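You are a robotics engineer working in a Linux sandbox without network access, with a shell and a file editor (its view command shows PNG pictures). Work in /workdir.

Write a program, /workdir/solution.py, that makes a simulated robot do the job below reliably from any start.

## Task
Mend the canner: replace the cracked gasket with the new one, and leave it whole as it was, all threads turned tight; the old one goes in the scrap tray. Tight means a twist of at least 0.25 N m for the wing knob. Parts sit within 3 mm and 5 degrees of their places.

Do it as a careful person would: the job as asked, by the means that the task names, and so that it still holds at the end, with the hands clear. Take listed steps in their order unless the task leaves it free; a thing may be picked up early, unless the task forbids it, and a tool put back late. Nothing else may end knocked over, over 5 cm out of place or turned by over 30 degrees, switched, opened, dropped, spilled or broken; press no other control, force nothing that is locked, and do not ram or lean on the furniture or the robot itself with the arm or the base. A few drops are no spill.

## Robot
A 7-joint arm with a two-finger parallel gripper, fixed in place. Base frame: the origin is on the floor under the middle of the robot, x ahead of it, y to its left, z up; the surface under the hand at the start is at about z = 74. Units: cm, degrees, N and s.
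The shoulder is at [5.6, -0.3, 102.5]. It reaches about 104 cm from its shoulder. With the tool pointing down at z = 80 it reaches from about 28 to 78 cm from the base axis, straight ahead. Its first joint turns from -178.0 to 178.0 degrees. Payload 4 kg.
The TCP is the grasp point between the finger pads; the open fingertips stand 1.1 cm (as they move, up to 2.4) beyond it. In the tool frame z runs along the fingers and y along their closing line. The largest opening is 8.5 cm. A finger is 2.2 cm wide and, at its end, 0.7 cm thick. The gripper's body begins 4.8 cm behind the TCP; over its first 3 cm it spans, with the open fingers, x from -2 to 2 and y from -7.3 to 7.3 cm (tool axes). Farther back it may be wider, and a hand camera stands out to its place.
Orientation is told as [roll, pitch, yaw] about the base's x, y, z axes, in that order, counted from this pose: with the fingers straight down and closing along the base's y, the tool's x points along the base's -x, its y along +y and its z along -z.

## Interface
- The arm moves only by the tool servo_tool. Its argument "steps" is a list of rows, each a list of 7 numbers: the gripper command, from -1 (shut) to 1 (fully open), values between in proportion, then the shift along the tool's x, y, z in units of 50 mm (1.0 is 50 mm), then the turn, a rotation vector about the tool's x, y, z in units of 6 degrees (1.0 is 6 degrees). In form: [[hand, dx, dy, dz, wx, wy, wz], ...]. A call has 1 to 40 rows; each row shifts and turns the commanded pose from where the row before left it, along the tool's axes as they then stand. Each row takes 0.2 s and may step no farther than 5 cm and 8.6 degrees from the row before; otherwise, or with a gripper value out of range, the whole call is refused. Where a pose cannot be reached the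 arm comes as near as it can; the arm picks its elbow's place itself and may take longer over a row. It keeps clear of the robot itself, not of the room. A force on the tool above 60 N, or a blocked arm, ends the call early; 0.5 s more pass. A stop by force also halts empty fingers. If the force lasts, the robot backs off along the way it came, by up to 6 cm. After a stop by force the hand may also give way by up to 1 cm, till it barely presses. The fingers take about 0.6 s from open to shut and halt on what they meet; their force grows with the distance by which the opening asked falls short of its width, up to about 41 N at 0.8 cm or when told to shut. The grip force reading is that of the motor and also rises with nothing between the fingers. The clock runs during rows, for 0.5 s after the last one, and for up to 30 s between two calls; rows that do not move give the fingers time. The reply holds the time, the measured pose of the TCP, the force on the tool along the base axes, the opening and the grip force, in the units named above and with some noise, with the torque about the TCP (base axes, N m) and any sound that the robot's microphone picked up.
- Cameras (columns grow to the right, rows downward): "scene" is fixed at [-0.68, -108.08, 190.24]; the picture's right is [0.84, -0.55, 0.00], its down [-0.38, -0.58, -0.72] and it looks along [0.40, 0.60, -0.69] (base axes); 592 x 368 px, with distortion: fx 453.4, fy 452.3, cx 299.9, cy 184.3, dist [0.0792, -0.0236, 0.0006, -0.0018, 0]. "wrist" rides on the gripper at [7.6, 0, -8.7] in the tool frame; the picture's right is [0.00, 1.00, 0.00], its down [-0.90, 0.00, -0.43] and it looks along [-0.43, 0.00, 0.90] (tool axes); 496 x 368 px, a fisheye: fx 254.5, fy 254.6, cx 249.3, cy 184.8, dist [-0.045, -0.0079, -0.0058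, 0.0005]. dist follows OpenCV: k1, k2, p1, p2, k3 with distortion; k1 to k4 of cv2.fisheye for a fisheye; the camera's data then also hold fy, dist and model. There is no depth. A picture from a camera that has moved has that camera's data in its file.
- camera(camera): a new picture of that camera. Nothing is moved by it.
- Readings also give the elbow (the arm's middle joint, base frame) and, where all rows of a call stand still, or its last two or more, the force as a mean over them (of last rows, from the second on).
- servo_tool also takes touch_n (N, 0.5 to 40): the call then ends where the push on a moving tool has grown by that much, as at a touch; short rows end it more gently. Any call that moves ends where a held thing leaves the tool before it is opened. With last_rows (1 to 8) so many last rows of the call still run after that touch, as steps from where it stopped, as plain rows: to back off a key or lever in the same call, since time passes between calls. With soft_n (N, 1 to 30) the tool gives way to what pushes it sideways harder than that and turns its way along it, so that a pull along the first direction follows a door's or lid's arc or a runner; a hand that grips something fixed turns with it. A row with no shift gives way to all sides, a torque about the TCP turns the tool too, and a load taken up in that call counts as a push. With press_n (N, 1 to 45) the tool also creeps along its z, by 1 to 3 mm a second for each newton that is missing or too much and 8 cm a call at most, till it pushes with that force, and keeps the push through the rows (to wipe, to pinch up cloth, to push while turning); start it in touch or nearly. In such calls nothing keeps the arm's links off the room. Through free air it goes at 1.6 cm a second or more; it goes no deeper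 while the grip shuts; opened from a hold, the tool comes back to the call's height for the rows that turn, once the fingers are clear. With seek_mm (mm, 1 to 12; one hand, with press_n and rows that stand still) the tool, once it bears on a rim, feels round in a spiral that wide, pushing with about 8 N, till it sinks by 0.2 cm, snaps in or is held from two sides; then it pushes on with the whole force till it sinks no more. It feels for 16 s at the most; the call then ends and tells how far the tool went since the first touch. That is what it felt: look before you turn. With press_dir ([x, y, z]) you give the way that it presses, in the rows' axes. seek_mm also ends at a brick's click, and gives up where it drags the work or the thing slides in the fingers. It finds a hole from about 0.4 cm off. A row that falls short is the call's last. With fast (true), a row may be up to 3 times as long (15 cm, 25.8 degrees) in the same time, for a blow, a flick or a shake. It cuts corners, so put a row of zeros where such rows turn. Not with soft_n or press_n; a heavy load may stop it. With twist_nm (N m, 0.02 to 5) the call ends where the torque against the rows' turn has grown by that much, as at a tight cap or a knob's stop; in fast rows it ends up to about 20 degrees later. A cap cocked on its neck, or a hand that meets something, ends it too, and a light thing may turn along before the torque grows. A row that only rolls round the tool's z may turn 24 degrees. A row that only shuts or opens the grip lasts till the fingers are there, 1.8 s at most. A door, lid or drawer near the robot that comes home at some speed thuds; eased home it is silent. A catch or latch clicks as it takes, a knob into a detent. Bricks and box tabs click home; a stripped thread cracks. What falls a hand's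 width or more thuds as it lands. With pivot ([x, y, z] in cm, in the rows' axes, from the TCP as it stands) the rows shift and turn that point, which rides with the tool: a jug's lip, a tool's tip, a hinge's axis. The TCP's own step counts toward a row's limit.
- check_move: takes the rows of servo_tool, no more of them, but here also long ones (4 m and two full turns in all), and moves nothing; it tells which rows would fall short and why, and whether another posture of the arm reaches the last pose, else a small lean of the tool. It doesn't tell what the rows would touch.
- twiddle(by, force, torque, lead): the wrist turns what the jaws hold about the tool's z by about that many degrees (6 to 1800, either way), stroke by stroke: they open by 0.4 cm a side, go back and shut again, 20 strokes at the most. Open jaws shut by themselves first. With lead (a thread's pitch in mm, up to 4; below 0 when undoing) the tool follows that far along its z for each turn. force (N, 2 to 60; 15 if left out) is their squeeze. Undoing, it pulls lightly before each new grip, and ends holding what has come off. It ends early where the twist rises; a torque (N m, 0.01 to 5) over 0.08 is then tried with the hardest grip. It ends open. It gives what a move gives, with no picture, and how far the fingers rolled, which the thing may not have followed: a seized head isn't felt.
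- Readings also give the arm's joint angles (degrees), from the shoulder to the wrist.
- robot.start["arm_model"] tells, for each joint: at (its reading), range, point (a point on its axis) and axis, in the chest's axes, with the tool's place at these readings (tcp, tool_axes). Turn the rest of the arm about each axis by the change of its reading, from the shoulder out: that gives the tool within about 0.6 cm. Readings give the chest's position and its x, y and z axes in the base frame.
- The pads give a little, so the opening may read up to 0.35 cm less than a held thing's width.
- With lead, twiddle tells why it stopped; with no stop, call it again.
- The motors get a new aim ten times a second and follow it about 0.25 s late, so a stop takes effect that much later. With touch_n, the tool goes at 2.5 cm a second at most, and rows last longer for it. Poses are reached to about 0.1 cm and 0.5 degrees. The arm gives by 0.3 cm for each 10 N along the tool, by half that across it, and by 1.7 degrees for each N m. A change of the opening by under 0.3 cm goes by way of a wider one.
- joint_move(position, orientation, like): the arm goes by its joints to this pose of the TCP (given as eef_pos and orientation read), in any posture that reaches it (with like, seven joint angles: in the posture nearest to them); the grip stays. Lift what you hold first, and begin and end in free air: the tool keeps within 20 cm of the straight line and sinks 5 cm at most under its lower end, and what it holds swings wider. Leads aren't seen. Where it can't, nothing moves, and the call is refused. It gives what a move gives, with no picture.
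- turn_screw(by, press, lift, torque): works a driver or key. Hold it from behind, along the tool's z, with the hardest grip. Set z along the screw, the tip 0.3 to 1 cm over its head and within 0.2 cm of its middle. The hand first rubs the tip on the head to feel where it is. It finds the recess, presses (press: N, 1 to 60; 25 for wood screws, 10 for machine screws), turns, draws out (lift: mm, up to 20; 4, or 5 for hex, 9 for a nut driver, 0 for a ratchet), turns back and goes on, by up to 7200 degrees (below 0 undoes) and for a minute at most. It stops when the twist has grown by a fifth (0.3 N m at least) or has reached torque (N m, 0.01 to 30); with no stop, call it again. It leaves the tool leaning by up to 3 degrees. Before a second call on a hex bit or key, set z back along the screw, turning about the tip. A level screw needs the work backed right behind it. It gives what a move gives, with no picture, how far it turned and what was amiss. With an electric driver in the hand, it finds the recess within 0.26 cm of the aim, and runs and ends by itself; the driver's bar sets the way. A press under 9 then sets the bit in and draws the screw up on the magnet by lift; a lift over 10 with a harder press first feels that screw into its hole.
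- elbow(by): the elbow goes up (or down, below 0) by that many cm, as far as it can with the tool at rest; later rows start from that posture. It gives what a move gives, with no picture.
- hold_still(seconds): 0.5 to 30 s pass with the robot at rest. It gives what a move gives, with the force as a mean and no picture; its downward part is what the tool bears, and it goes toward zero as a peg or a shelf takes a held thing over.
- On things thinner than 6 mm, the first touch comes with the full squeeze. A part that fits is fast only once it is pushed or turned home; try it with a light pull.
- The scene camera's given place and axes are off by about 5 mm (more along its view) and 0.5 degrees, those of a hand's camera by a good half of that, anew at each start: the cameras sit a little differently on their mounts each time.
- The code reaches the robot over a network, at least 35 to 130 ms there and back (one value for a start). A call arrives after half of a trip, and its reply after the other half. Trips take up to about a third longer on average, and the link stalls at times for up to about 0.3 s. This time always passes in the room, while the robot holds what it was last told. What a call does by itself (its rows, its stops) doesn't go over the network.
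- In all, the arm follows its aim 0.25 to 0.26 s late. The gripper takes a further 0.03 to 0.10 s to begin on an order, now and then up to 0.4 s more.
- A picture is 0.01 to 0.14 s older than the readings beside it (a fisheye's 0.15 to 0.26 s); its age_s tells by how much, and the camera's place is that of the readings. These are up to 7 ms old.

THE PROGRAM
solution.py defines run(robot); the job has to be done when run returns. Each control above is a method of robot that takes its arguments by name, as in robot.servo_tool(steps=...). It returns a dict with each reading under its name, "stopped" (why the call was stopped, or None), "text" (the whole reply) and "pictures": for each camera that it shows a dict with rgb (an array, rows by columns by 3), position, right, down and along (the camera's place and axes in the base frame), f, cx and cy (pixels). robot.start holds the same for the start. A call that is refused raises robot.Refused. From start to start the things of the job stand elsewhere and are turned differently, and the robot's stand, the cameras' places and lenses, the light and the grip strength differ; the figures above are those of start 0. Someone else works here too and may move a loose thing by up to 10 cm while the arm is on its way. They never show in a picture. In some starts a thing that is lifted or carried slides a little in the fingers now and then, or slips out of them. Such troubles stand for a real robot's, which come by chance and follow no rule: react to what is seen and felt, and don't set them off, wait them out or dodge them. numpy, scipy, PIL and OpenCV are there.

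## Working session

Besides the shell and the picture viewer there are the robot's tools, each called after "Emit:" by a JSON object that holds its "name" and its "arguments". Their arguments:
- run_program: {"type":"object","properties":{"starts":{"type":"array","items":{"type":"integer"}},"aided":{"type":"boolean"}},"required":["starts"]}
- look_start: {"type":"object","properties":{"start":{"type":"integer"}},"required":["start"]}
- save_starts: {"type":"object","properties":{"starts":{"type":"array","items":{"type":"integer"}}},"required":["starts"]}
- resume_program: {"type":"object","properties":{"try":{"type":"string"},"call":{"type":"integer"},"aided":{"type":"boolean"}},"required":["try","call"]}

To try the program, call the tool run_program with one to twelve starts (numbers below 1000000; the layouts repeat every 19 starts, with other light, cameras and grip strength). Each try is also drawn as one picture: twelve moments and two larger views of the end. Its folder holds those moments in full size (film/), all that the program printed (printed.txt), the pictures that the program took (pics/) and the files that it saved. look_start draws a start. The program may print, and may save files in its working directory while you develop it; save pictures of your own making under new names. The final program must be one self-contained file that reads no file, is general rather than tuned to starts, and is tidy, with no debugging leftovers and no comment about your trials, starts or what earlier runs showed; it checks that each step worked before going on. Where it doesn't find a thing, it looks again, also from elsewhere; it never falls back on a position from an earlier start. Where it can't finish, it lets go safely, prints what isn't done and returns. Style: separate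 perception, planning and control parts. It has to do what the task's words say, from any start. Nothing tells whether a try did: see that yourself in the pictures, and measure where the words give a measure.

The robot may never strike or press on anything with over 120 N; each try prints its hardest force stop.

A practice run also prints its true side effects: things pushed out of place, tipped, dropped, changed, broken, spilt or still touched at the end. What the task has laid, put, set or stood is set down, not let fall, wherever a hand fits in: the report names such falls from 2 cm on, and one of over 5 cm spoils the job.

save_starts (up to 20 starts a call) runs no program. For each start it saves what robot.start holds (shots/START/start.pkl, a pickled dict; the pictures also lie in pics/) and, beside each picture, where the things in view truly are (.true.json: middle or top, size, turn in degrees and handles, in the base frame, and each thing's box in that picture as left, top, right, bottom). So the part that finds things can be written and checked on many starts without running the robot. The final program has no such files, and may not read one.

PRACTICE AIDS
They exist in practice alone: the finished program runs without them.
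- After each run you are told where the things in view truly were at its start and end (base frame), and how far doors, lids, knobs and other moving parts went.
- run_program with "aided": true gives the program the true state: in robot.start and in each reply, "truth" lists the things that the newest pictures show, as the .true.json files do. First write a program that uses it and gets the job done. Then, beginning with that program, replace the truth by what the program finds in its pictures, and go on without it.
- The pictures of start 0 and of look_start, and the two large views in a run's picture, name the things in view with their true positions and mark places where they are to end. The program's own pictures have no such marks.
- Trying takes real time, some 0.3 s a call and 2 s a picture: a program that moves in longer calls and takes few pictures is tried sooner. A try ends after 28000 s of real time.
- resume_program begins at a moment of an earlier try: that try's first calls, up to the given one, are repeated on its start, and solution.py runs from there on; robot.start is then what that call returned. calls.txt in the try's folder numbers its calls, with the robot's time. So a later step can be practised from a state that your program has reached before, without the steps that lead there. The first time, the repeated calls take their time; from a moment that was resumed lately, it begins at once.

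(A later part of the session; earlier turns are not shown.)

```bash
cd /workdir && grep -n "put_away" runs/029_start87/log.txt; tail -150 runs/029_start87/log.txt | cut -c1-250
```

```text
228:  > put_away
346:  > put_away
482:  > put_away
556:  ! put_away: Trouble the third knob can't be set down
    > _reach_round_knob middle=135
      #193 el0 by=20 t=495.4 p=[53.82,-11.22,104.05] o=[-0.2,0.2,76.7] F=[0.6,0.3,0.4] T=[-0.01,-0.01,-0.03] w=8.5 g=0.0 SHORT<row 1> j=[0,26,22,75,-9,80,-82] 
      #194 se12 t=498.5 p=[46.72,-22.41,96.79] o=[-0.2,0.1,87.6] F=[-0.7,0.4,-0.3] mF=[0.24,-0.33,-0.22] T=[0.03,-0.03,0.01] w=6.45 g=0.0 j=[-14,25,22,90,-10,66,-54] 
      #195 v34  
         TRUE pot(54.1,-10.9,74.0,-92) gask(39.2,25.1,74.0,52) lid(54.1,-11.0,88.7,-92) knob(31.9,-21.1,74.0,-113) knob(36.1,7.1,74.0,68) knob(47.0,-22.4,89.6,-92) tray(47.3,-43.0,74.0,-111) leaf(76.7,-49.7,74.0,-89)
      = fit_knob [v34] -> [[47.,-22.22,89.6,87.78,0.,0.] 0.73] 
      > close_in [[47.,-22.22,96.75,87.78,0.,0.] [47.,-22.22,92.25,87.78,0.,0.]] 6.40
        #196 se13 t=502.1 p=[46.74,-22.26,96.71] o=[-0.2,0.1,87.6] F=[0.1,0.3,0.5] mF=[0.05,-0.02,-0.08] T=[0.01,-0.01,0.03] w=6.45 g=0.1 j=[-14,25,22,90,-10,66,-54] 
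        #197 se9 touch_n=6 t=504.7 p=[46.62,-22.32,92.17] o=[-0.1,0.1,87.6] F=[0.1,-0.1,-0.2] T=[-0.01,0.01,0.01] w=6.45 g=0.1 j=[-15,28,21,95,-12,59,-53] 
        #198 se1 t=505.6 p=[46.93,-22.28,92.36] o=[-0.2,0.1,87.6] F=[0.2,0.6,-0.5] T=[0.0,-0.01,-0.03] w=6.45 g=0.1 j=[-14,28,21,94,-12,59,-53] 
        #199 se1 t=506.4 p=[47.01,-22.16,92.24] o=[-0.2,0.1,87.6] F=[0.2,-0.8,-0.3] T=[-0.02,0.01,0.01] w=6.45 g=0.1 j=[-14,29,21,94,-12,59,-53] 
      < close_in True
    #200 se19 t=511.3 p=[46.91,-22.51,92.29] o=[0.2,-0.3,-119.0] F=[-3.1,-3.6,-0.7] T=[-0.13,0.02,0.0] w=2.2 g=42.1 j=[-40,29,-16,93,10,59,81] 
    #201 se10 t=515.6 p=[47.08,-22.2,92.32] o=[-0.1,0.1,60.7] F=[-0.7,0.4,0.4] T=[0.01,0.02,-0.01] w=6.39 g=0.1 j=[16,54,88,95,-54,85,-42] 
    #202 se9 t=519.1 p=[46.91,-22.49,92.38] o=[0.4,-0.2,-118.8] F=[-3.1,-2.4,0.2] T=[-0.1,0.05,-0.06] w=2.23 g=41.5 j=[-59,37,-50,92,31,65,63] 
    #203 se10 t=523.3 p=[47.04,-22.2,92.48] o=[-0.3,-0.1,61.1] F=[0.2,0.9,0.5] T=[-0.04,-0.03,-0.02] w=6.48 g=0.0 j=[16,54,87,95,-54,85,-42] 
    #204 se9 t=526.7 p=[46.9,-22.45,92.55] o=[0.4,-0.2,-118.7] F=[-3.6,-1.4,1.9] T=[-0.08,0.08,0.02] w=2.22 g=41.7 j=[-59,37,-50,92,31,65,63] 
    #205 se10 t=530.9 p=[47.05,-22.16,92.56] o=[-0.4,-0.1,61.2] F=[-0.4,1.2,0.8] T=[-0.01,-0.01,0.0] w=6.5 g=0.1 j=[16,54,88,95,-54,85,-42] 
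    #206 se9 t=534.9 p=[46.88,-22.47,92.6] o=[0.5,-0.4,-118.8] F=[-4.0,-2.3,-0.8] T=[-0.1,0.14,-0.04] w=2.19 g=41.7 j=[-59,37,-50,92,31,65,63] 
    #207 se10 t=539.3 p=[46.99,-22.23,92.61] o=[-0.2,0.1,60.7] F=[0.1,0.0,-0.2] T=[0.0,-0.06,-0.02] w=6.38 g=0.0 j=[16,54,88,95,-54,85,-42] 
    #208 se9 t=542.8 p=[46.91,-22.44,92.67] o=[0.4,-0.3,-118.9] F=[-2.2,-3.8,1.5] T=[-0.11,0.06,-0.07] w=2.26 g=41.5 j=[-59,37,-50,92,31,65,63] 
    #209 se10 t=547.0 p=[47.02,-22.19,92.68] o=[0.0,0.0,61.1] F=[-0.4,0.1,-0.2] T=[-0.01,0.03,-0.01] w=6.37 g=0.1 j=[16,54,87,95,-54,85,-42] 
    #210 se9 t=550.9 p=[46.89,-22.44,92.69] o=[0.4,-0.5,-118.5] F=[-4.1,-1.2,0.2] T=[-0.14,0.07,-0.05] w=2.21 g=42.0 j=[-59,37,-50,92,31,65,63] 
    #211 se10 t=555.5 p=[47.07,-22.18,92.79] o=[-0.4,-0.2,61.0] F=[-0.6,1.3,-0.2] T=[0.0,0.0,-0.01] w=6.34 g=0.0 j=[16,53,87,95,-54,85,-42] 
    #212 se9 t=559.0 p=[46.89,-22.47,92.8] o=[0.4,-0.5,-118.8] F=[-4.7,-3.4,0.4] T=[-0.11,0.11,-0.02] w=2.24 g=41.4 j=[-59,37,-50,92,31,66,63] 
    #213 se10 t=563.7 p=[47.0,-22.17,92.78] o=[-0.2,0.3,61.0] F=[-0.1,-1.1,-1.0] T=[0.03,-0.01,0.0] w=6.36 g=0.1 j=[16,54,87,95,-54,85,-43] 
    #214 se9 t=567.2 p=[46.87,-22.48,92.87] o=[0.4,-0.6,-119.0] F=[-5.2,-3.2,0.3] T=[-0.08,-0.02,-0.01] w=2.17 g=42.5 j=[-59,37,-50,92,31,66,62] 
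    > _is_on_thread
      #215 se3 t=568.4 p=[46.87,-22.48,92.87] o=[0.4,-0.6,-118.7] F=[-4.4,-3.6,-1.4] mF=[-5.15,-2.8,-1.99] T=[-0.11,0.04,-0.05] w=2.17 g=42.0 j=[-59,37,-50,92,31,66,63] 
      #216 se3 t=569.6 p=[46.88,-22.48,92.87] o=[0.4,-0.6,-118.7] F=[-4.0,-4.1,-5.8] mF=[-3.81,-2.94,-5.5] T=[-0.13,0.03,0.02] w=2.17 g=42.2 j=[-59,37,-50,92,31,66,63] 
    < _is_on_thread True
    #217 se10 t=574.3 p=[47.1,-22.22,92.85] o=[-0.4,-0.1,61.1] F=[-0.9,-0.3,0.2] T=[-0.02,0.03,0.02] w=6.44 g=0.1 j=[16,53,87,95,-54,84,-43] 
    #218 se9 t=577.8 p=[46.91,-22.45,92.93] o=[0.4,-0.5,-118.7] F=[-5.2,-2.0,-0.5] T=[-0.09,0.08,-0.02] w=2.21 g=41.7 j=[-59,37,-51,92,31,66,63] 
    > _is_on_thread
      #219 se3 t=579.0 p=[46.91,-22.45,92.93] o=[0.4,-0.5,-118.7] F=[-3.3,-2.9,-2.4] mF=[-3.2,-2.96,-2.46] T=[-0.13,0.05,-0.03] w=2.21 g=41.4 j=[-59,37,-51,92,31,66,63] 
    < _is_on_thread True
    #220 se10 t=583.6 p=[46.99,-22.22,93.0] o=[-0.1,0.1,60.9] F=[0.0,-0.2,-0.7] T=[0.01,0.01,0.0] w=6.35 g=0.0 j=[16,53,87,94,-53,85,-43] 
    #221 se9 t=587.1 p=[46.9,-22.41,93.06] o=[0.4,-0.1,-118.5] F=[-3.1,-0.9,0.9] T=[-0.17,0.03,-0.03] w=2.26 g=41.7 j=[-60,37,-51,92,31,66,63] 
    > _is_on_thread
      #222 se3 t=588.3 p=[46.9,-22.42,93.06] o=[0.4,-0.1,-118.4] F=[-1.7,-0.9,-0.7] mF=[-2.16,-1.25,-1.22] T=[-0.17,0.01,0.0] w=2.26 g=41.5 j=[-60,37,-51,92,31,66,63] 
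      #223 se3 t=589.6 p=[46.9,-22.42,93.06] o=[0.3,-0.1,-118.5] F=[-2.1,-2.4,-5.2] mF=[-1.92,-1.8,-4.96] T=[-0.19,-0.03,0.05] w=2.26 g=41.7 j=[-60,37,-51,92,31,66,63] 
    < _is_on_thread True
    #224 se10 t=593.8 p=[47.01,-22.14,93.04] o=[-0.2,0.1,60.8] F=[-0.6,-0.3,-1.1] T=[0.02,-0.06,-0.02] w=6.43 g=0.1 j=[16,53,87,95,-53,85,-43] 
    #225 se9 t=597.3 p=[46.85,-22.48,93.11] o=[0.4,-0.5,-118.5] F=[-5.3,-0.5,0.5] T=[-0.08,0.1,-0.1] w=2.2 g=41.7 j=[-60,37,-51,92,31,66,63] 
    > _is_on_thread
      #226 se3 t=598.5 p=[46.85,-22.48,93.11] o=[0.4,-0.6,-118.5] F=[-5.2,-1.5,-0.8] mF=[-4.81,-2.5,-1.28] T=[-0.07,0.06,0.02] w=2.2 g=42.1 j=[-59,37,-51,92,31,66,63] 
      #227 se3 t=599.8 p=[46.85,-22.48,93.11] o=[0.4,-0.6,-118.5] F=[-5.1,-1.9,-4.9] mF=[-4.35,-2.68,-5.18] T=[-0.13,0.02,0.01] w=2.2 g=42.1 j=[-60,37,-51,92,31,66,63] 
    < _is_on_thread True
    #228 se10 t=604.2 p=[47.03,-22.21,93.21] o=[-0.5,0.1,60.9] F=[-0.9,-0.2,-0.6] T=[0.03,-0.06,0.01] w=6.4 g=0.0 j=[16,53,87,95,-53,85,-43] 
    #229 se9 t=607.7 p=[46.89,-22.42,93.27] o=[0.5,-0.5,-118.8] F=[-3.7,-2.8,0.5] T=[-0.04,0.1,-0.06] w=2.23 g=41.3 j=[-60,37,-51,92,31,66,63] 
    > _is_on_thread
      #230 se3 t=609.0 p=[46.89,-22.42,93.27] o=[0.6,-0.5,-118.7] F=[-3.3,-3.3,-1.4] mF=[-2.84,-2.96,-1.16] T=[-0.09,0.06,-0.08] w=2.23 g=41.9 j=[-60,37,-51,92,31,66,63] 
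      #231 se3 t=610.2 p=[46.88,-22.42,93.27] o=[0.6,-0.5,-118.6] F=[-2.8,-3.4,-2.3] mF=[-2.51,-3.59,-3.13] T=[-0.16,0.0,0.0] w=2.23 g=41.6 j=[-60,37,-51,92,31,66,63] 
    < _is_on_thread True
    #232 se10 t=614.7 p=[47.11,-22.09,93.3] o=[-0.3,0.1,61.0] F=[-0.1,-0.7,0.2] T=[0.04,-0.01,0.0] w=6.43 g=0.1 j=[16,53,87,94,-53,85,-43] 
    #233 se9 t=618.2 p=[46.92,-22.49,93.31] o=[0.2,-0.6,-118.7] F=[-5.0,-2.7,-0.3] T=[0.0,0.13,0.01] w=2.25 g=41.8 j=[-59,37,-50,91,31,67,63] 
    > _is_on_thread
      #234 se3 t=619.4 p=[46.9,-22.47,93.36] o=[0.3,-0.6,-118.8] F=[-3.9,-3.7,-1.1] mF=[-3.87,-2.83,-0.77] T=[-0.06,0.08,-0.03] w=2.25 g=41.8 j=[-59,37,-51,91,31,67,63] 
      #235 se3 t=620.6 p=[47.07,-22.19,93.54] o=[0.1,-0.3,-119.0] F=[0.2,-0.1,-1.0] mF=[0.16,0.18,-0.77] T=[-0.02,0.0,0.01] w=2.25 g=41.4 j=[-59,37,-50,91,30,67,63] 
      #236 se3 t=622.1 p=[47.02,-22.19,93.66] o=[0.1,-0.3,-119.1] F=[0.2,0.6,0.3] mF=[-0.32,0.2,0.0] T=[0.0,-0.02,-0.04] w=2.25 g=41.7 j=[-59,36,-51,91,30,67,63] 
      #237 se3 t=623.3 p=[47.02,-22.18,93.76] o=[0.1,-0.3,-119.1] F=[-0.3,-0.2,0.4] mF=[-0.05,0.34,-0.47] T=[0.03,0.0,0.02] w=2.25 g=41.5 j=[-59,36,-51,91,30,67,63] 
      #238 se3 t=624.6 p=[47.03,-22.28,93.93] o=[0.1,-0.3,-119.1] F=[-0.5,0.6,0.2] mF=[-0.09,0.11,-0.49] T=[0.01,-0.03,0.01] w=2.25 g=42.0 j=[-59,36,-51,90,30,68,63] 
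      #239 se3 t=625.9 p=[46.93,-22.2,94.14] o=[0.1,-0.3,-119.0] F=[-0.1,-0.4,0.4] mF=[-0.21,-0.01,-0.19] T=[0.02,0.02,-0.03] w=2.25 g=41.5 j=[-59,36,-51,91,30,68,63] 
    < _is_on_thread False
  < unscrew [46.93,-22.2,91.49,241.,-0.31,0.06]
  > lift 2.00
    #240 se5 t=627.5 p=[47.01,-22.13,96.22] o=[0.1,-0.3,-119.1] F=[-0.1,0.4,0.1] T=[-0.01,-0.02,0.02] w=2.25 g=42.3 j=[-60,35,-51,88,29,71,64] 
  > put_away
    = plan_knob_rest third knob [47.02,-22.42,89.6,0.,0.,0.] -> [32.,-29.,74.,180.,0.,0.] 
    > put [32.,-29.,74.,180.,0.,0.]
      > bring [32.,-29.,75.,180.,0.,0.] hover=2.50
        #241 se26 t=633.4 p=[31.72,-29.01,80.12] o=[0.0,-0.1,179.7] F=[0.4,-0.7,0.2] mF=[0.16,-0.44,-0.47] T=[0.0,0.0,0.04] w=0.59 g=40.0 j=[-68,36,-28,116,29,35,21] 
        > look_at_load
          #242 v35  
             TRUE pot(54.1,-10.9,74.0,-92) gask(39.2,25.1,74.0,52) lid(54.1,-11.0,88.7,-92) knob(31.9,-21.1,74.0,-113) knob(36.1,7.1,74.0,68) knob(31.9,-29.0,75.4,0,T8) tray(47.3,-43.0,74.0,-111)
          = fit_knob [v35] -> [[32.57,-29.01,77.47,181.2,-0.,0.1] 0.34] 
        < look_at_load inf
        #243 se8 touch_n=4.0 t=635.7 p=[31.63,-28.99,78.51] o=[0.1,-0.1,179.7] F=[-0.1,0.6,0.0] T=[0.0,-0.04,0.0] w=0.59 g=40.5 j=[-67,38,-26,116,30,32,19] STOP<stopped in row 6: the force on the tool changed by as much as was asked; th> NEW {'stoppe
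           TRUE pot(54.1,-10.9,74.0,-92) gask(39.2,25.1,74.0,52) lid(54.1,-11.0,88.7,-92) knob(31.9,-21.1,74.0,-113) knob(36.1,7.1,74.0,68) knob(31.8,-29.0,73.8,0,T7) tray(47.3,-43.0,74.0,-111)
      > set_down 74.00
        #244 se16 touch_n=2.0 t=636.8 p=[31.64,-29.12,78.51] o=[0.1,-0.1,179.7] F=[-0.3,0.0,0.9] T=[-0.03,0.03,-0.01] w=0.59 g=39.9 j=[-67,38,-26,116,30,32,20] STOP<stopped in row 2: the force on the tool changed by as much as was asked; th> NEW {'st
           TRUE pot(54.1,-10.9,74.0,-92) gask(39.2,25.1,74.0,52) lid(54.1,-11.0,88.7,-92) knob(31.9,-21.1,74.0,-113) knob(36.1,7.1,74.0,68) knob(31.9,-29.1,73.8,0,T7) tray(47.3,-43.0,74.0,-111)
      < set_down 1.86
      > lift 3.00
        #245 se6 t=638.6 p=[31.7,-29.01,81.5] o=[0.1,-0.1,179.6] F=[-0.3,0.7,-0.7] T=[0.01,0.02,0.01] w=0.59 g=40.0 j=[-69,34,-29,115,27,37,22] 
    < put False
    = plan_knob_rest third knob [47.02,-22.42,89.6,0.,0.,0.] -> [32.,-59.,74.,180.,0.,0.] 
    > put [32.,-59.,74.,180.,0.,0.]
      > bring [32.,-59.,75.,180.,0.,0.] hover=2.50
        #246 se17 t=642.7 p=[31.96,-58.88,80.11] o=[-0.1,0.3,179.7] F=[0.0,0.5,-0.2] mF=[0.1,-0.18,-0.1] T=[-0.02,0.0,-0.03] w=0.59 g=40.4 j=[-77,62,-28,56,26,68,52] 
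        > look_at_load
          #247 v36  
             TRUE pot(54.1,-10.9,74.0,-92) gask(39.2,25.1,74.0,52) lid(54.1,-11.0,88.7,-92) knob(31.9,-21.1,74.0,-113) knob(36.1,7.1,74.0,68) knob(32.2,-58.9,75.5,0,T6) tray(47.3,-43.0,74.0,-111) leaf(76.7,-49.7,74.0,-89)
          = fit_knob [v36] -> [[32.93,-58.88,77.47,181.2,0.11,-0.3] 0.38] 
        < look_at_load 0.94
        #248 se8 touch_n=4.0 t=645.2 p=[31.3,-58.88,78.39] o=[-0.1,0.3,179.7] F=[0.0,-0.1,0.3] T=[0.01,0.0,-0.03] w=0.59 g=40.9 j=[-78,63,-28,58,27,66,52] STOP<stopped in row 7: the force on the tool changed by as much as was asked; th> 
           TRUE pot(54.1,-10.9,74.0,-92) gask(39.2,25.1,74.0,52) lid(54.1,-11.0,88.7,-92) knob(31.9,-21.1,74.0,-113) knob(36.1,7.1,74.0,68) knob(31.6,-58.8,74.1,1) tray(47.3,-43.0,74.0,-111)
      > set_down 74.00
        #249 se16 touch_n=2.0 t=646.4 p=[31.34,-58.93,78.26] o=[-0.1,0.3,179.7] F=[0.5,0.9,0.8] T=[0.0,-0.02,0.02] w=0.59 g=40.2 j=[-78,63,-28,57,27,65,52] STOP<stopped in row 3: the force on the tool changed by as much as was asked; th> NEW {'stoppe
           TRUE pot(54.1,-10.9,74.0,-92) gask(39.2,25.1,74.0,52) lid(54.1,-11.0,88.7,-92) knob(31.9,-21.1,74.0,-113) knob(36.1,7.1,74.0,68) knob(31.6,-58.9,74.0,1) tray(47.3,-43.0,74.0,-111)
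      < set_down 1.62
      > lift 3.00
        #250 se6 t=648.3 p=[31.25,-58.87,81.25] o=[0.0,0.3,179.7] F=[0.1,0.0,-0.4] T=[0.02,-0.04,-0.04] w=0.59 g=40.2 j=[-78,61,-29,56,26,68,53] 
    < put False
    = plan_knob_rest third knob [47.02,-22.42,89.6,0.,0.,0.] -> [56.,35.,74.,180.,0.,0.] 
    > put [56.,35.,74.,180.,0.,0.]
      > bring [56.,35.,75.,180.,0.,0.] hover=2.50
        #251 se40 t=657.4 p=[52.63,31.06,93.01] o=[0.3,0.2,-179.8] F=[0.6,0.0,-0.4] T=[-0.03,-0.05,0.01] w=0.59 g=40.5 j=[14,45,-39,70,28,74,-53] 
        #252 se11 t=660.3 p=[54.61,34.96,80.03] o=[-0.1,0.0,-179.8] F=[-0.9,0.5,-0.4] mF=[-0.05,-0.31,-0.15] T=[0.03,-0.01,-0.01] w=0.59 g=40.4 j=[20,58,-34,69,32,62,-56] 
        > look_at_load
          #253 v37  
             TRUE pot(54.1,-10.9,74.0,-92) gask(39.2,25.1,74.0,52) lid(54.1,-11.0,88.7,-92) knob(31.9,-21.1,74.0,-113) knob(36.1,7.1,74.0,68) knob(54.9,35.0,75.6,1,T4)
          = fit_knob [v37] -> [[55.52,34.97,77.38,182.48,0.11,0.01] 0.40] 
        < look_at_load 0.04
        #254 se8 touch_n=4.0 t=662.6 p=[54.63,35.1,78.35] o=[-0.1,0.0,-179.8] F=[-0.2,0.2,-0.2] T=[-0.02,0.01,0.01] w=0.59 g=41.2 j=[20,59,-34,70,33,61,-56] STOP<stopped in row 6: the force on the tool changed by as much as was asked; th> 
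           TRUE pot(54.1,-10.9,74.0,-92) gask(39.2,25.1,74.0,52) lid(54.1,-11.0,88.7,-92) knob(31.9,-21.1,74.0,-113) knob(36.1,7.1,74.0,68) knob(54.9,35.1,73.9,1,T3)
      > set_down 74.00
        #255 se16 touch_n=2.0 t=663.7 p=[54.65,35.1,78.35] o=[0.0,0.0,-179.8] F=[-0.4,-0.4,1.0] T=[-0.01,0.02,0.01] w=0.59 g=40.0 j=[20,59,-33,70,33,61,-56] STOP<stopped in row 2: the force on the tool changed by as much as was asked; th> 
           TRUE pot(54.1,-10.9,74.0,-92) gask(39.2,25.1,74.0,52) lid(54.1,-11.0,88.7,-92) knob(31.9,-21.1,74.0,-113) knob(36.1,7.1,74.0,68) knob(54.9,35.1,73.9,1,T3)
      < set_down 1.70
      > lift 3.00
        #256 se6 t=665.5 p=[54.7,34.98,81.46] o=[-0.1,0.0,-179.8] F=[0.7,0.4,-1.5] T=[0.01,0.01,0.0] w=0.59 g=40.6 j=[20,57,-34,68,31,64,-55] 
    < put False
    = plan_knob_rest third knob [47.02,-22.42,89.6,0.,0.,0.] -> [48.,43.,74.,180.,0.,0.] 
    > put [48.,43.,74.,180.,0.,0.]
      > bring [48.,43.,75.,180.,0.,0.] hover=2.50
        #257 se12 t=668.7 p=[47.02,42.93,80.26] o=[-0.1,0.0,-179.8] F=[-0.5,0.4,0.5] mF=[-0.07,-0.07,-0.15] T=[0.03,0.01,0.0] w=0.59 g=40.2 j=[30,57,-33,71,31,62,-66] 
        > look_at_load
          #258 v38  
             TRUE pot(54.1,-10.9,74.0,-92) gask(39.2,25.1,74.0,52) lid(54.1,-11.0,88.7,-92) knob(31.9,-21.1,74.0,-113) knob(36.1,7.1,74.0,68) knob(47.3,43.0,75.8,1,T3)
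          = fit_knob [v38] -> [[47.97,42.94,77.61,181.7,0.11,0.01] 0.44] 
        < look_at_load 0.04
        #259 se8 touch_n=4.0 t=671.1 p=[47.03,42.95,78.33] o=[-0.1,0.0,-179.8] F=[-0.2,0.0,0.0] T=[0.03,0.0,0.02] w=0.59 g=40.2 j=[31,58,-32,71,32,59,-67] STOP<stopped in row 7: the force on the tool changed by as much as was asked; th> 
           TRUE pot(54.1,-10.9,74.0,-92) gask(39.2,25.1,74.0,52) lid(54.1,-11.0,88.7,-92) knob(31.9,-21.1,74.0,-113) knob(36.1,7.1,74.0,68) knob(47.3,43.0,74.0,1,T2)
      > set_down 74.00
        #260 se15 touch_n=2.0 t=672.2 p=[47.04,42.96,78.33] o=[-0.1,0.0,-179.8] F=[1.0,0.0,-0.1] T=[-0.01,-0.03,0.01] w=0.59 g=40.9 j=[31,58,-32,71,32,59,-67] STOP<stopped in row 2: the force on the tool changed by as much as was asked; th> 
           TRUE pot(54.1,-10.9,74.0,-92) gask(39.2,25.1,74.0,52) lid(54.1,-11.0,88.7,-92) knob(31.9,-21.1,74.0,-113) knob(36.1,7.1,74.0,68) knob(47.3,43.0,74.0,1,T2)
      < set_down 1.68
      > lift 3.00
        #261 se6 t=674.1 p=[47.01,42.94,81.39] o=[-0.1,0.0,-179.8] F=[-0.1,0.7,-0.2] T=[0.03,0.03,-0.02] w=0.59 g=40.5 j=[31,56,-33,70,30,63,-66] 
    < put False
  ! put_away: Trouble the third knob can't be set down
! take_knobs_off: Trouble the third knob can't be set down
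> withdraw
  #262 se10 touch_n=4 t=676.4 p=[47.03,43.0,78.29] o=[-0.1,0.0,-179.8] F=[0.2,0.2,-0.1] T=[0.0,-0.01,0.07] w=0.59 g=40.2 j=[31,58,-32,71,31,59,-66] STOP<stopped in row 8: the force on the tool changed by as much as was asked; th> 
     TRUE pot(54.1,-10.9,74.0,-92) gask(39.2,25.1,74.0,52) lid(54.1,-11.0,88.7,-92) knob(31.9,-21.1,74.0,-113) knob(36.1,7.1,74.0,68) knob(47.3,43.0,74.0,1)
  > let_go 3.09
    #263 se7 t=678.6 p=[47.06,42.87,82.72] o=[-0.1,0.0,-179.8] F=[-1.1,0.9,0.0] T=[0.01,-0.04,0.0] w=3.07 g=0.0 j=[31,54,-32,70,29,64,-65] 
  #264 se11 t=681.4 p=[47.09,42.97,111.98] o=[-0.1,0.0,-179.8] F=[-0.6,-0.6,0.0] mF=[-0.25,-0.32,0.45] T=[0.0,0.01,0.0] w=3.07 g=0.0 j=[40,48,-32,24,25,112,-53] 
END left ['take the knobs off', 'set the lid aside', 'put the old gasket in the scrap tray', 'lay the new gasket on the pot'] t 681.4 calls 264 pics 38
```

```bash
cd /workdir && cat src/h_knobs.py; sed -n 20,60p src/a_common.py
```

```text
# =============================================================================
# Control: the wing knobs
# =============================================================================

STROKE_OPENING = 6.4        # the fingers pass round the wings
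STROKE_FROM, STROKE_TO = 90, 270    # the hand's yaw, counted from the arm's direction
SNUG, TIGHT, PROOF = 0.15, 0.40, 0.32   # N m: for running down, for tightening and for checking
THREAD_TURNS = (STUD_TOP - 0.1 - KNOB_SEAT) / PITCH


class Stud:
    """Runs a wing knob up and down one stud, half a turn at a stroke."""

    def __init__(self, bench, place):
        self.bench, self.arm = bench, bench.arm
        self.place = pose_at(place, KNOB_SEAT)
        self.low, self.high = azimuth(place) + STROKE_FROM, azimuth(place) + STROKE_TO

    def _reach_round_knob(self, middle):
        """Finds the seated knob and puts the open fingers beside its hub, at a yaw near middle."""
        yaw = facing(self.place, self.bench.things["pot"][3], middle=middle)
        hand = pose_at(self.place, KNOB_SEAT + KNOB_GRIP, yaw)
        for attempt in attempts(4, "the hand can't get at a knob"):
            self.bench.go(turned(raised(hand, HOVER), 30 * (attempt % 2)), STROKE_OPENING)
            knob = find_standing_knob(self.arm.look(), self.place, 0.3)
            if knob is not None:
                hand = pose_at(knob, hand[2], facing(knob, knob[3], middle=middle))
                if self.bench.close_in([raised(hand, HOVER), hand], STROKE_OPENING):
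                    return

    def _is_on_thread(self):
        """Pulls lightly at the knob in the fingers."""
        for _ in range(6):
            self.arm.run(self.arm.motion().up(0.15).wait().wait())
            if self.arm.pull > 2.0:
                return True
        return False

    def _regrip(self, axis, rise, yaw):
        """Opens the fingers and swings them round the wings to the start of a stroke."""
        motion = self.arm.motion().fingers(STROKE_OPENING)
        level = pose_at(axis, KNOB_SEAT + KNOB_GRIP + rise, motion.pose[3])
        self.arm.run(motion.by(level - motion.pose).roll(yaw - level[3]))

    def unscrew(self):
        """Ends with the knob in the fingers, off the thread. Returns its pose."""
        self._reach_round_knob(middle=STROKE_FROM + 45)
        axis, turns = self.arm.aim, 0.0
        for stroke in attempts(24, "a knob won't come off its stud"):
            angle = self.high - self.arm.aim[3]
            self.arm.run(self.arm.motion().fingers(SHUT).roll(angle, 22.5 if stroke else 9.0))
            if self.arm.opening < 0.4:
                raise Trouble("the fingers have missed a knob")
            turns += angle / 360
            if turns > THREAD_TURNS - 2.5 and not self._is_on_thread():
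                return raised(self.arm.pose, -KNOB_GRIP)
            self._regrip(axis, PITCH * min(turns, THREAD_TURNS), self.low)

    def start_thread(self, feel):
        """Sets the knob in the fingers on the stud and turns it. Tells whether the thread has taken."""
        bench, arm = self.bench, self.arm
        angle = 280 if feel else 200
        skew = bench.load_pose[3] - arm.pose[3]
        bench.bring(pose_at(self.place, STUD_TOP + 0.5, (self.low + self.high + angle) / 2 + skew))
        bench.set_down(STUD_TOP)
        if feel:
            arm.run(arm.motion().wait().wait(), press_n=8, seek_mm=6)
        knob, hand = bench.load_pose, arm.aim
        motion = arm.motion()
        for part in np.linspace(0, angle, angle // 8 + 1)[1:]:
            motion.step(carried(hand, pose_at(knob, 0), pose_at(knob, 0, -part)))
        arm.run(motion, press_n=4)
        if not self._is_on_thread():
            return False
        self.place, bench.load = pose_at(bench.load_pose, KNOB_SEAT), None
        return True

    def run_down(self):
        """Turns the started knob till it is snug."""
        turns = 0.5
        for _ in attempts(24, "a knob won't come down to its seat"):
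            start = self.high + 20 - (self.high + 20 - self.arm.pose[3]) % 180
            self._regrip(self.place, PITCH * max(THREAD_TURNS - turns, 0), start)
            pace = 22.5 if turns < THREAD_TURNS - 1.0 else 8.0
            resisted = self.arm.run(self.arm.motion().fingers(SHUT).roll(self.low - start, pace), twist_nm=SNUG)
            turns += (start - self.arm.pose[3]) / 360
            if resisted and turns > THREAD_TURNS - 1.5:
                return self.bench.let_go(STROKE_OPENING)

    def _withstands(self, twist):
        """Turns the gripped knob on by small steps. Tells whether the wrist comes to read this twist."""
        for _ in range(16):
            self.arm.run(self.arm.motion().roll(-1.5).wait().wait())
            if self.arm.twist > twist:
                return True
        return False

    def tighten(self):
        for _ in attempts(7, "a knob doesn't get tight"):
            self._reach_round_knob(middle=STROKE_TO - 60)
            self.arm.fingers(SHUT)
            gripped = self.arm.opening > HUB_RADIUS
            stalled = gripped and self.arm.run(self.arm.motion().roll(-80, 4.0), twist_nm=TIGHT)
            tight = stalled and self._withstands(PROOF)
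            self.bench.let_go(STROKE_OPENING)
            if tight:
                return
# =============================================================================
# Dimensions and geometry
# =============================================================================

TABLE = 74.0

RIM_HEIGHT = 13.5           # the pot's rim above the table
POT_RADIUS = 11.8
STUD_CIRCLE = 13.4
STUD_ANGLES = (90, 210, 330)  # counted from the lid's handle
STUD_HEIGHT = 3.1           # above the rim

RING_INNER, RING_OUTER, RING_HEIGHT = 10.3, 11.3, 1.2
RING_RADIUS, RING_WIDTH = (RING_INNER + RING_OUTER) / 2, RING_OUTER - RING_INNER

FLANGE_RADIUS, FLANGE_HEIGHT = 11.8, 0.9
HANDLE_HEIGHT = 8.5

HUB_RADIUS, HUB_HEIGHT, BORE_RADIUS = 1.2, 1.2, 0.48
WING_REACH, KNOB_HEIGHT = 2.5, 2.8
PITCH = 0.15
KNOBS = ("first knob", "second knob", "third knob")     # in the order of the studs

TRAY_HALF, TRAY_FLOOR, TRAY_HEIGHT = 13.5, 0.4, 2.2

RIM = TABLE + RIM_HEIGHT
LID_SEAT = RIM + RING_HEIGHT
KNOB_SEAT = LID_SEAT + FLANGE_HEIGHT
STUD_TOP = RIM + STUD_HEIGHT

# Height of the TCP over a thing's foot when the thing is taken.
LID_GRIP, RING_GRIP, KNOB_GRIP = 7.05, 2.7, 2.65

UP = np.array([0.0, 0.0, 1.0])
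TOOL_DOWN = np.diag([-1.0, 1.0, -1.0])


class Trouble(Exception):
    """A step of the job can't be brought to its end."""
```

```bash
cd /workdir && awk '/DROPPED/{f=1} f' runs/029_start91/log.txt | grep -v "= search\|TRUE" | cut -c1-200 | head -70; echo ......; awk '/DROPPED/{f=1} f' runs/029_start83/log.txt | grep -v "= search\|TRUE" | awk '!/fit_outline/ || /sup=0.[5-9]/' | cut -c1-170 | head -60
```

```text
DROPPED old gasket [  52.41   14.33   94.89 -134.18    0.12    0.08] 8.645008703901436
        #287 se4 t=726.0 p=[50.37,3.79,97.71] o=[0.1,0.1,169.4] F=[-1.2,-0.2,0.5] mF=[-0.05,-0.02,0.18] T=[0.02,0.03,0.0] w=4.56 g=0.1 j=[-25,29,-45,91,22,69,-35] 
      ! bring: Dropped 
    ! put: Dropped 
    > lose_load
      > let_go 4.50
        #288 se7 t=728.0 p=[50.44,3.76,102.24] o=[0.1,0.1,169.4] F=[-0.4,0.4,0.1] T=[-0.02,-0.03,-0.02] w=4.56 g=0.0 j=[-26,27,-47,85,20,77,-34] 
  < move_gasket False
  > locate tray
    #289 se21 t=732.8 p=[40.17,-50.22,100.98] o=[0.0,0.2,124.1] F=[0.3,-0.1,0.3] mF=[0.13,0.01,0.0] T=[-0.02,0.02,-0.01] w=8.53 g=0.1 j=[-66,47,-29,47,20,90,-10] 
    #290 v47  
    = fit_outline [v47] Outline [40.33,-50.4,74.,6.,0.,0.] [1 1 0 4 0 0] -> Fit([40.35,-50.41,74.,8.,0.,0.] sup=0.50) 
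  < locate [40.35,-50.41,74.,8.,0.,0.]
  > locate old gasket
    #291 se19 t=737.3 p=[52.63,14.38,100.99] o=[0.1,0.1,-163.3] F=[0.6,-0.5,-0.3] mF=[0.14,0.44,-0.24] T=[0.02,-0.01,0.02] w=8.53 g=0.0 j=[-11,34,-50,78,26,79,-22] 
    #292 v48  
    = fit_outline [v48] Outline [43.22,3.94,76.35,200.,-11.28,-4.1] [1 1 0.50 0 5 5] -> Fit([42.39,1.83,75.66,200.,-4.54,0.35] sup=0.58) 
    = fit_outline [v48] Outline [44.42,5.14,77.68,190.,-18.71,-3.3] [1 1 0.50 0 5 5] -> Fit([44.81,5.34,78.45,190.,-21.21,-6.42] sup=0.41) 
    = fit_outline [v48] Outline [44.42,5.74,78.95,210.,-22.52,-13.] [1 1 0.50 0 5 5] -> Fit([44.73,5.55,78.95,210.,-19.99,-10.09] sup=0.41) 
    = fit_outline [v48] Outline [42.22,1.14,74.,0.,0.,0.] [1 1 0 0 0 0] -> Fit([42.03,0.92,74.,0.,0.,0.] sup=0.50) 
    = fit_outline [v48] Outline [42.22,1.14,74.98,30.,4.33,2.5] [1 1 0.50 0 5 5] -> Fit([42.26,1.53,75.33,30.,-3.6,1.83] sup=0.60) 
    = fit_outline [v48] Outline [42.22,1.14,76.35,330.,10.39,-6.] [1 1 0.50 0 5 5] -> Fit([42.11,1.18,76.05,330.,8.78,-3.58] sup=0.53) 
    = fit_outline [v48] Outline [24.22,15.54,84.91,290.,25.65,-70.48] [1 1 0.50 0 5 5] -> Fit([24.82,14.65,84.8,290.,29.23,-69.79] sup=0.21) 
    #293 se8 t=744.9 p=[42.56,1.55,100.89] o=[0.2,0.2,-152.7] F=[0.9,0.4,0.0] mF=[0.14,-0.03,0.11] T=[0.03,0.02,0.02] w=8.53 g=0.0 j=[-44,20,-61,101,18,70,5] 
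    #294 v49  
    = fit_outline [v49] Outline [42.26,1.53,74.,0.,0.,0.] [1 1 0 0 0 0] -> Fit([42.64,1.61,74.,0.,0.,0.] sup=0.45) 
    = fit_outline [v49] Outline [42.26,1.53,74.98,10.,4.92,0.87] [1 1 0.50 0 5 5] -> Fit([42.44,1.98,75.74,10.,-6.63,0.45] sup=0.72) 
    = fit_outline [v49] Outline [42.26,2.13,76.35,240.,-6.,-10.39] [1 1 0.50 0 5 5] -> Fit([42.41,2.06,75.92,240.,-7.6,-1.56] sup=0.77) 
    = fit_outline [v49] Outline [42.26,2.73,77.68,240.,-9.5,-16.45] [1 1 0.50 0 5 5] -> Fit([42.39,2.08,76.04,240.,-7.67,-2.56] sup=0.74) 
    = fit_outline [v49] Outline [42.86,2.73,78.95,210.,-22.52,-13.] [1 1 0.50 0 5 5] -> Fit([42.39,2.13,76.14,210.,-8.9,-2.71] sup=0.74) 
    = fit_outline [v49] Outline [42.26,3.33,80.15,180.,-33.,0.] [1 1 0.50 0 5 5] -> Fit([42.14,2.75,79.27,180.,-25.69,-1.02] sup=0.43) 
    = fit_outline [v49] Outline [46.46,3.93,81.26,160.,-37.59,13.68] [1 1 0.50 0 5 5] -> Fit([45.51,3.85,80.1,160.,-36.83,9.3] sup=0.33) 
    = fit_outline [v49] Outline [44.66,5.13,82.26,110.,-16.07,44.17] [1 1 0.50 0 5 5] -> Fit([44.97,4.43,81.34,110.,-10.05,43.85] sup=0.35) 
  < locate [42.41,2.06,75.92,240.,-7.6,-1.56]
  > move_gasket old gasket [40.35,-50.41,74.4,8.,0.,0.]
    > take_gasket old gasket [40.35,-50.41,74.4,8.,0.,0.]
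      > locate old gasket [-90 0 90]
        #295 se7 t=749.4 p=[42.59,2.17,100.93] o=[0.1,0.1,-177.0] F=[-0.3,0.4,-0.2] mF=[-0.21,0.15,0.23] T=[-0.02,0.04,0.03] w=8.53 g=0.1 j=[-40,18,-56,101,16,70,-17] 
        #296 v50  
        #297 se7 t=751.7 p=[42.59,2.12,100.92] o=[0.1,0.0,-87.2] F=[-0.1,0.5,-0.3] mF=[0.11,-0.18,0.3] T=[0.0,-0.01,0.0] w=8.53 g=0.1 j=[-51,35,-86,101,36,79,51] 
        #298 v51  
        #299 el0 by=20 t=754.5 p=[42.6,2.2,100.96] o=[0.0,-0.1,-87.1] F=[-0.5,-0.6,-0.5] T=[0.0,0.01,-0.02] w=8.53 g=0.1 SHORT<row 1> j=[-21,13,-30,101,7,68,82] 
        #300 se12 t=758.1 p=[42.65,2.09,100.98] o=[-0.2,-0.1,93.0] F=[-0.4,-0.3,-0.2] mF=[-0.22,0.22,-0.37] T=[-0.02,0.02,-0.01] w=8.53 g=0.0 j=[63,26,85,104,-27,76,-58] 
        #301 v52  
        = fit_outline [v50 v51 v52] Outline [42.41,1.66,74.,0.,0.,0.] [1 1 0 0 0 0] -> Fit([42.69,1.72,74.,0.,0.,0.] sup=0.48) 
        = fit_outline [v50 v51 v52] Outline [42.41,1.46,74.98,20.,4.7,1.71] [1 1 0.50 0 5 5] -> Fit([42.46,1.77,75.2,20.,-0.16,0.67] sup=0.83) 
        = fit_outline [v50 v51 v52] Outline [42.41,1.46,74.98,0.,5.,0.] [1 1 0.50 0 5 5] -> Fit([42.47,1.78,75.2,0.,-0.19,0.68] sup=0.84) 
        = fit_outline [v50 v51 v52] Outline [42.41,1.46,74.98,0.,5.,0.] [1 1 0.50 0 5 5] -> Fit([42.47,1.78,75.2,0.,-0.19,0.68] sup=0.84) 
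        = fit_outline [v50 v51 v52] Outline [42.41,1.46,76.35,300.,6.,-10.39] [1 1 0.50 0 5 5] -> Fit([42.46,1.78,75.21,300.,-0.18,0.57] sup=0.84) 
        = fit_outline [v50 v51 v52] Outline [43.01,2.06,76.35,80.,2.08,11.82] [1 1 0.50 0 5 5] -> Fit([42.47,1.78,75.21,80.,-0.17,0.78] sup=0.82) 
        = fit_outline [v50 v51 v52] Outline [41.81,1.46,76.35,270.,-0.,-12.] [1 1 0.50 0 5 5] -> Fit([42.46,1.78,75.21,270.,-0.26,0.61] sup=0.82) 
        = fit_outline [v50 v51 v52] Outline [43.01,2.66,77.68,200.,-17.85,-6.5] [1 1 0.50 0 5 5] -> Fit([42.46,1.78,75.24,200.,-0.52,0.75] sup=0.74) 
        = fit_outline [v50 v51 v52] Outline [42.41,1.46,77.68,0.,19.,0.] [1 1 0.50 0 5 5] -> Fit([42.46,1.78,75.22,0.,-0.04,0.71] sup=0.84) 
        = fit_outline [v50 v51 v52] Outline [42.41,2.06,77.68,180.,-19.,0.] [1 1 0.50 0 5 5] -> Fit([42.44,1.79,75.51,180.,-2.49,1.93] sup=0.77) 
        = fit_outline [v50 v51 v52] Outline [43.01,2.66,78.95,210.,-22.52,-13.] [1 1 0.50 0 5 5] -> Fit([42.39,1.77,75.67,210.,-3.37,1.01] sup=0.78) 
        = fit_outline [v50 v51 v52] Outline [43.61,3.86,78.95,100.,-4.51,25.61] [1 1 0.50 0 5 5] -> Fit([42.53,1.82,75.67,100.,0.04,4.86] sup=0.69) 
        = fit_outline [v50 v51 v52] Outline [43.01,2.06,78.95,110.,-8.89,24.43] [1 1 0.50 0 5 5] -> Fit([42.47,1.78,75.5,110.,-2.18,2.69] sup=0.75) 
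        = fit_outline [v50 v51 v52] Outline [46.01,0.86,80.15,30.,28.58,16.5] [1 1 0.50 0 5 5] -> Fit([45.28,0.86,79.38,30.,26.77,13.05] sup=0.27) 
        = fit_outline [v50 v51 v52] Outline [44.21,5.06,80.15,100.,-5.73,32.5] [1 1 0.50 0 5 5] -> Fit([43.93,3.69,78.97,100.,-1.01,26.13] sup=0.26) 
        = fit_outline [v50 v51 v52] Outline [41.21,1.46,80.15,290.,11.29,-31.01] [1 1 0.50 0 5 5] -> Fit([42.4,1.76,75.36,290.,0.29,-1.49] sup=0.74) 
        = fit_outline [v50 v51 v52] Outline [46.61,0.86,81.26,30.,34.64,20.] [1 1 0.50 0 5 5] -> Fit([45.48,0.79,79.51,30.,28.04,14.98] sup=0.27) 
        = fit_outline [v50 v51 v52] Outline [41.21,5.66,81.26,250.,-13.68,-37.59] [1 1 0.50 0 5 5] -> Fit([40.97,5.67,81.25,250.,-12.82,-36.11] sup=0.23) 
        = fit_outline [v50 v51 v52] Outline [44.21,0.86,81.26,60.,20.,34.64] [1 1 0.50 0 5 5] -> Fit([43.86,1.27,79.88,60.,16.01,29.29] sup=0.27) 
        = fit_outline [v50 v51 v52] Outline [45.41,4.46,82.26,100.,-8.16,46.29] [1 1 0.50 0 5 5] -> Fit([45.36,3.91,82.12,100.,-4.24,46.09] sup=0.24) 
        = fit_outline [v50 v51] Outline [43.01,6.86,82.26,130.,-30.21,36.] [1 1 0.50 0 5 5] -> Fit([42.4,6.84,81.93,130.,-28.95,30.99] sup=0.21) 
        = fit_outline [v50 v52] Outline [44.81,0.26,82.26,40.,36.,30.21] [1 1 0.50 0 5 5] -> Fit([44.45,0.42,80.58,40.,30.7,28.] sup=0.30) 
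        = fit_outline [v50] Outline [47.21,3.86,83.14,80.,9.38,53.18] [1 1 0.50 0 5 5] -> Fit([47.01,3.94,83.3,80.,8.2,52.75] sup=0.32) 
        = fit_outline [v51] Outline [44.81,6.26,83.14,190.,-53.18,-9.38] [1 1 0.50 0 5 5] -> Fit([43.95,6.12,82.02,190.,-48.52,-13.86] sup=0.30) 
        = fit_outline [v51] Outline [39.41,5.66,83.88,200.,-57.32,-20.86] [1 1 0.50 0 5 5] -> Fit([39.46,5.13,83.86,200.,-52.86,-12.83] sup=0.29) 
      < locate [42.39,1.77,75.67,210.,-3.37,1.01]
......
DROPPED old gasket [ 52.93 -20.34  94.97 -84.11   0.    -0.  ] 6.326345401752386
        #295 se4 t=723.7 p=[54.09,-9.76,97.85] o=[0.4,0.1,173.7] F=[1.0,-0.5,1.2] mF=[0.02,0.08,-0.04] T=[-0.04,-0.01,0.01] w=4.51 g=0.2 j=[18,33,49,84,-25,74,27] 
      ! bring: Dropped 
    ! put: Dropped 
    > lose_load
      > let_go 4.50
        #296 se7 t=725.6 p=[54.02,-9.56,102.19] o=[0.4,0.1,173.7] F=[-0.5,-0.1,0.4] T=[-0.02,0.0,0.0] w=4.51 g=0.0 j=[19,31,51,79,-24,81,26] 
  < move_gasket False
  > locate tray
    #297 se17 t=729.6 p=[49.46,-48.1,101.17] o=[0.3,0.3,132.2] F=[0.3,0.2,-0.8] mF=[0.13,0.3,0.08] T=[0.01,-0.01,0.01] w=8.52 g=0.0 j=[-36,56,50,31,-40,102,12] 
    #298 v50  
    = fit_outline [v50] Outline [49.31,-48.48,74.,6.,0.,0.] [1 1 0 4 0 0] -> Fit([49.29,-48.09,74.,5.5,0.,0.] sup=0.60) 
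  < locate [49.29,-48.09,74.,5.5,0.,0.]
  > locate old gasket
    #299 se11 t=732.5 p=[53.02,-20.44,101.12] o=[0.1,0.1,156.9] F=[-0.4,0.3,1.0] mF=[0.21,0.33,-0.08] T=[-0.01,-0.01,0.01] w=8.52 g=0.0 j=[6,36,54,75,-28,83,23] 
    #300 v51  
    #301 se7 t=741.7 p=[52.99,-20.3,112.08] o=[0.1,0.1,156.9] F=[0.3,0.3,0.0] mF=[0.08,0.1,0.28] T=[0.01,0.0,0.03] w=8.52 g=0.1 j=[2,34,55,57,-27,101,19] 
    #302 jo0 t=745.2 p=[45.96,-32.02,119.99] o=[0.1,24.9,-179.8] F=[0.2,0.5,0.9] T=[-0.01,-0.02,-0.01] w=8.52 g=0.1 j=[-55,15,-7,66,-17,82,48] 
    #303 v52  
    #304 jo0 t=747.2 p=[46.0,-10.96,120.02] o=[0.0,24.9,-179.9] F=[-0.1,0.7,-0.1] T=[-0.02,-0.02,0.01] w=8.52 g=0.0 j=[-39,-2,-15,86,-11,74,24] 
    #305 v53  
    #306 jo0 t=750.2 p=[45.99,10.02,120.05] o=[0.0,24.9,179.8] F=[0.0,-0.4,0.5] T=[0.04,-0.05,0.0] w=8.52 g=0.1 j=[-10,-3,-27,86,6,73,-19] 
    #307 v54  
    #308 jo0 t=753.8 p=[46.04,31.02,119.99] o=[0.2,24.7,-179.9] F=[0.7,-0.5,-0.3] T=[-0.01,-0.02,0.03] w=8.52 g=0.0 j=[54,14,7,67,16,82,-47] 
    #309 v55  
    = fit_outline [v52] Outline [53.2,-21.,84.48,0.,68.,0.] [1 1 0.50 0 5 5] -> Fit([53.11,-20.81,84.04,0.,66.44,-5.87] sup=0.64) 
    #310 se1 t=773.0 p=[46.04,30.99,120.01] o=[0.1,24.7,-180.0] F=[0.3,0.2,-0.1] mF=[0.08,-0.14,0.02] T=[0.03,0.01,0.04] w=8.52 g=0.1 j=[54,14,7,67,16,82,-47] 
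    #311 jo0 t=777.5 p=[53.14,-20.81,111.99] o=[0.0,0.2,-178.7] F=[-1.0,-0.2,-0.7] T=[0.02,-0.01,-0.01] w=8.52 g=0.0 j=[-18,29,12,55,-6,97,29] 
    #312 se7 t=779.5 p=[53.12,-20.76,101.05] o=[0.0,0.1,-178.8] F=[-0.6,0.6,-0.3] mF=[0.34,0.15,0.01] T=[-0.01,0.03,-0.01] w=8.52 g=0.1 j=[-17,30,11,74,-6,77,30] 
    #313 v56  
    #314 se7 t=787.1 p=[53.06,-20.87,112.0] o=[0.0,0.1,-178.8] F=[-0.5,-0.3,-0.9] mF=[0.02,0.23,0.11] T=[0.02,0.01,-0.05] w=8.52 g=0.1 j=[-18,29,12,55,-6,96,29] 
    #315 jo0 t=789.2 p=[42.03,-24.0,120.01] o=[-0.1,25.0,179.8] F=[-1.0,0.0,0.2] T=[-0.01,0.0,0.0] w=8.52 g=0.0 j=[-47,3,-1,81,-18,79,47] 
    #316 v57  
    #317 jo0 t=792.0 p=[41.98,-3.0,119.96] o=[0.1,24.9,-180.0] F=[-0.1,-0.5,0.2] T=[0.0,0.01,0.02] w=8.52 g=0.0 j=[-12,-11,-4,93,-4,73,9] 
    #318 v58  
    #319 jo0 t=795.1 p=[42.04,18.02,119.99] o=[0.0,24.8,179.9] F=[0.0,-0.1,-0.4] T=[-0.03,-0.01,0.0] w=8.52 g=0.0 j=[8,-2,-28,85,14,77,-37] 
    #320 v59  
    #321 jo0 t=798.3 p=[42.0,38.99,119.98] o=[0.0,25.0,179.9] F=[-0.7,-0.5,0.0] T=[0.0,0.03,-0.01] w=8.52 g=0.1 j=[63,20,7,59,19,87,-56] 
    #322 v60  
    > views_round_canner
      #323 se1 t=815.1 p=[42.01,38.96,120.0] o=[0.0,25.0,179.9] F=[-0.4,0.4,-0.1] mF=[0.26,-0.08,0.18] T=[-0.01,0.0,0.01] w=8.52 g=0.1 j=[63,20,6,59,19,87,-56] 
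      #324 jo0 t=819.8 p=[48.81,-27.0,112.06] o=[-0.1,0.0,147.9] F=[-0.3,0.5,-0.8] T=[0.03,0.01,-0.03] w=8.52 g=0.1 j=[-26,27,13,57,-6,96,4] 
      #325 se7 t=821.8 p=[48.8,-26.94,100.92] o=[-0.1,0.0,148.0] F=[0.7,0.7,-1.3] mF=[0.25,-0.16,-0.26] T=[-0.01,0.03,-0.04] w=8.52 g=0.1 j=[-25,28,12,76,-6,76,5] 
      #326 v61  
      #327 se9 t=824.2 p=[68.44,-16.73,100.99] o=[0.2,0.2,164.9] F=[0.3,-1.1,-1.3] mF=[0.57,0.36,0.32] T=[-0.02,-0.02,0.02] w=8.52 g=0.1 j=[-13,52,8,31,-6,97,2] 
      #328 v62  
      #329 se9 t=826.6 p=[56.58,2.08,100.82] o=[-0.1,0.2,-177.8] F=[0.2,-0.1,0.9] mF=[-0.06,0.16,0.24] T=[-0.02,0.01,-0.02] w=8.52 g=0.0 j=[4,28,2,76,-1,76,1] 
      #330 v63  
    < views_round_canner [v61 v62 v63]
    #331 se10 t=842.5 p=[53.14,-20.69,101.11] o=[0.1,0.0,156.4] F=[-0.6,0.1,0.5] mF=[-0.23,-0.19,-0.21] T=[0.0,0.0,-0.03] w=8.52 g=0.0 j=[-17,30,11,74,-6,77,5] 
    #332 v64  
    #333 se7 t=850.9 p=[53.06,-20.72,111.97] o=[0.2,0.0,156.4] F=[0.6,-0.2,0.1] mF=[0.3,0.21,0.7] T=[-0.02,0.0,-0.01] w=8.52 g=0.1 j=[-18,29,12,55,-5,97,4] 
    #334 jo0 t=854.0 p=[49.95,-39.04,120.03] o=[-0.2,25.0,179.9] F=[-0.2,-0.2,-0.6] T=[0.02,0.0,0.01] w=8.52 g=0.1 j=[-50,28,5,47,-22,90,51] 
    #335 v65  
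    #336 jo0 t=856.3 p=[50.04,-17.98,120.0] o=[-0.1,25.0,179.9] F=[-1.1,0.5,0.1] T=[-0.01,0.02,-0.01] w=8.52 g=0.0 j=[-34,6,-4,77,-12,75,31] 
    #337 v66  
    #338 jo0 t=858.9 p=[50.01,3.05,120.03] o=[0.1,25.1,-179.7] F=[-0.1,0.3,-0.4] T=[-0.02,-0.02,0.0] w=8.52 g=0.0 j=[-13,0,-18,83,2,72,-5] 
    #339 v67  
    #340 jo0 t=862.1 p=[50.0,24.01,120.02] o=[0.1,24.9,-179.9] F=[0.4,0.2,0.0] T=[-0.01,0.01,0.0] w=8.52 g=0.0 j=[42,11,6,71,14,78,-37] 
    #341 v68  
```

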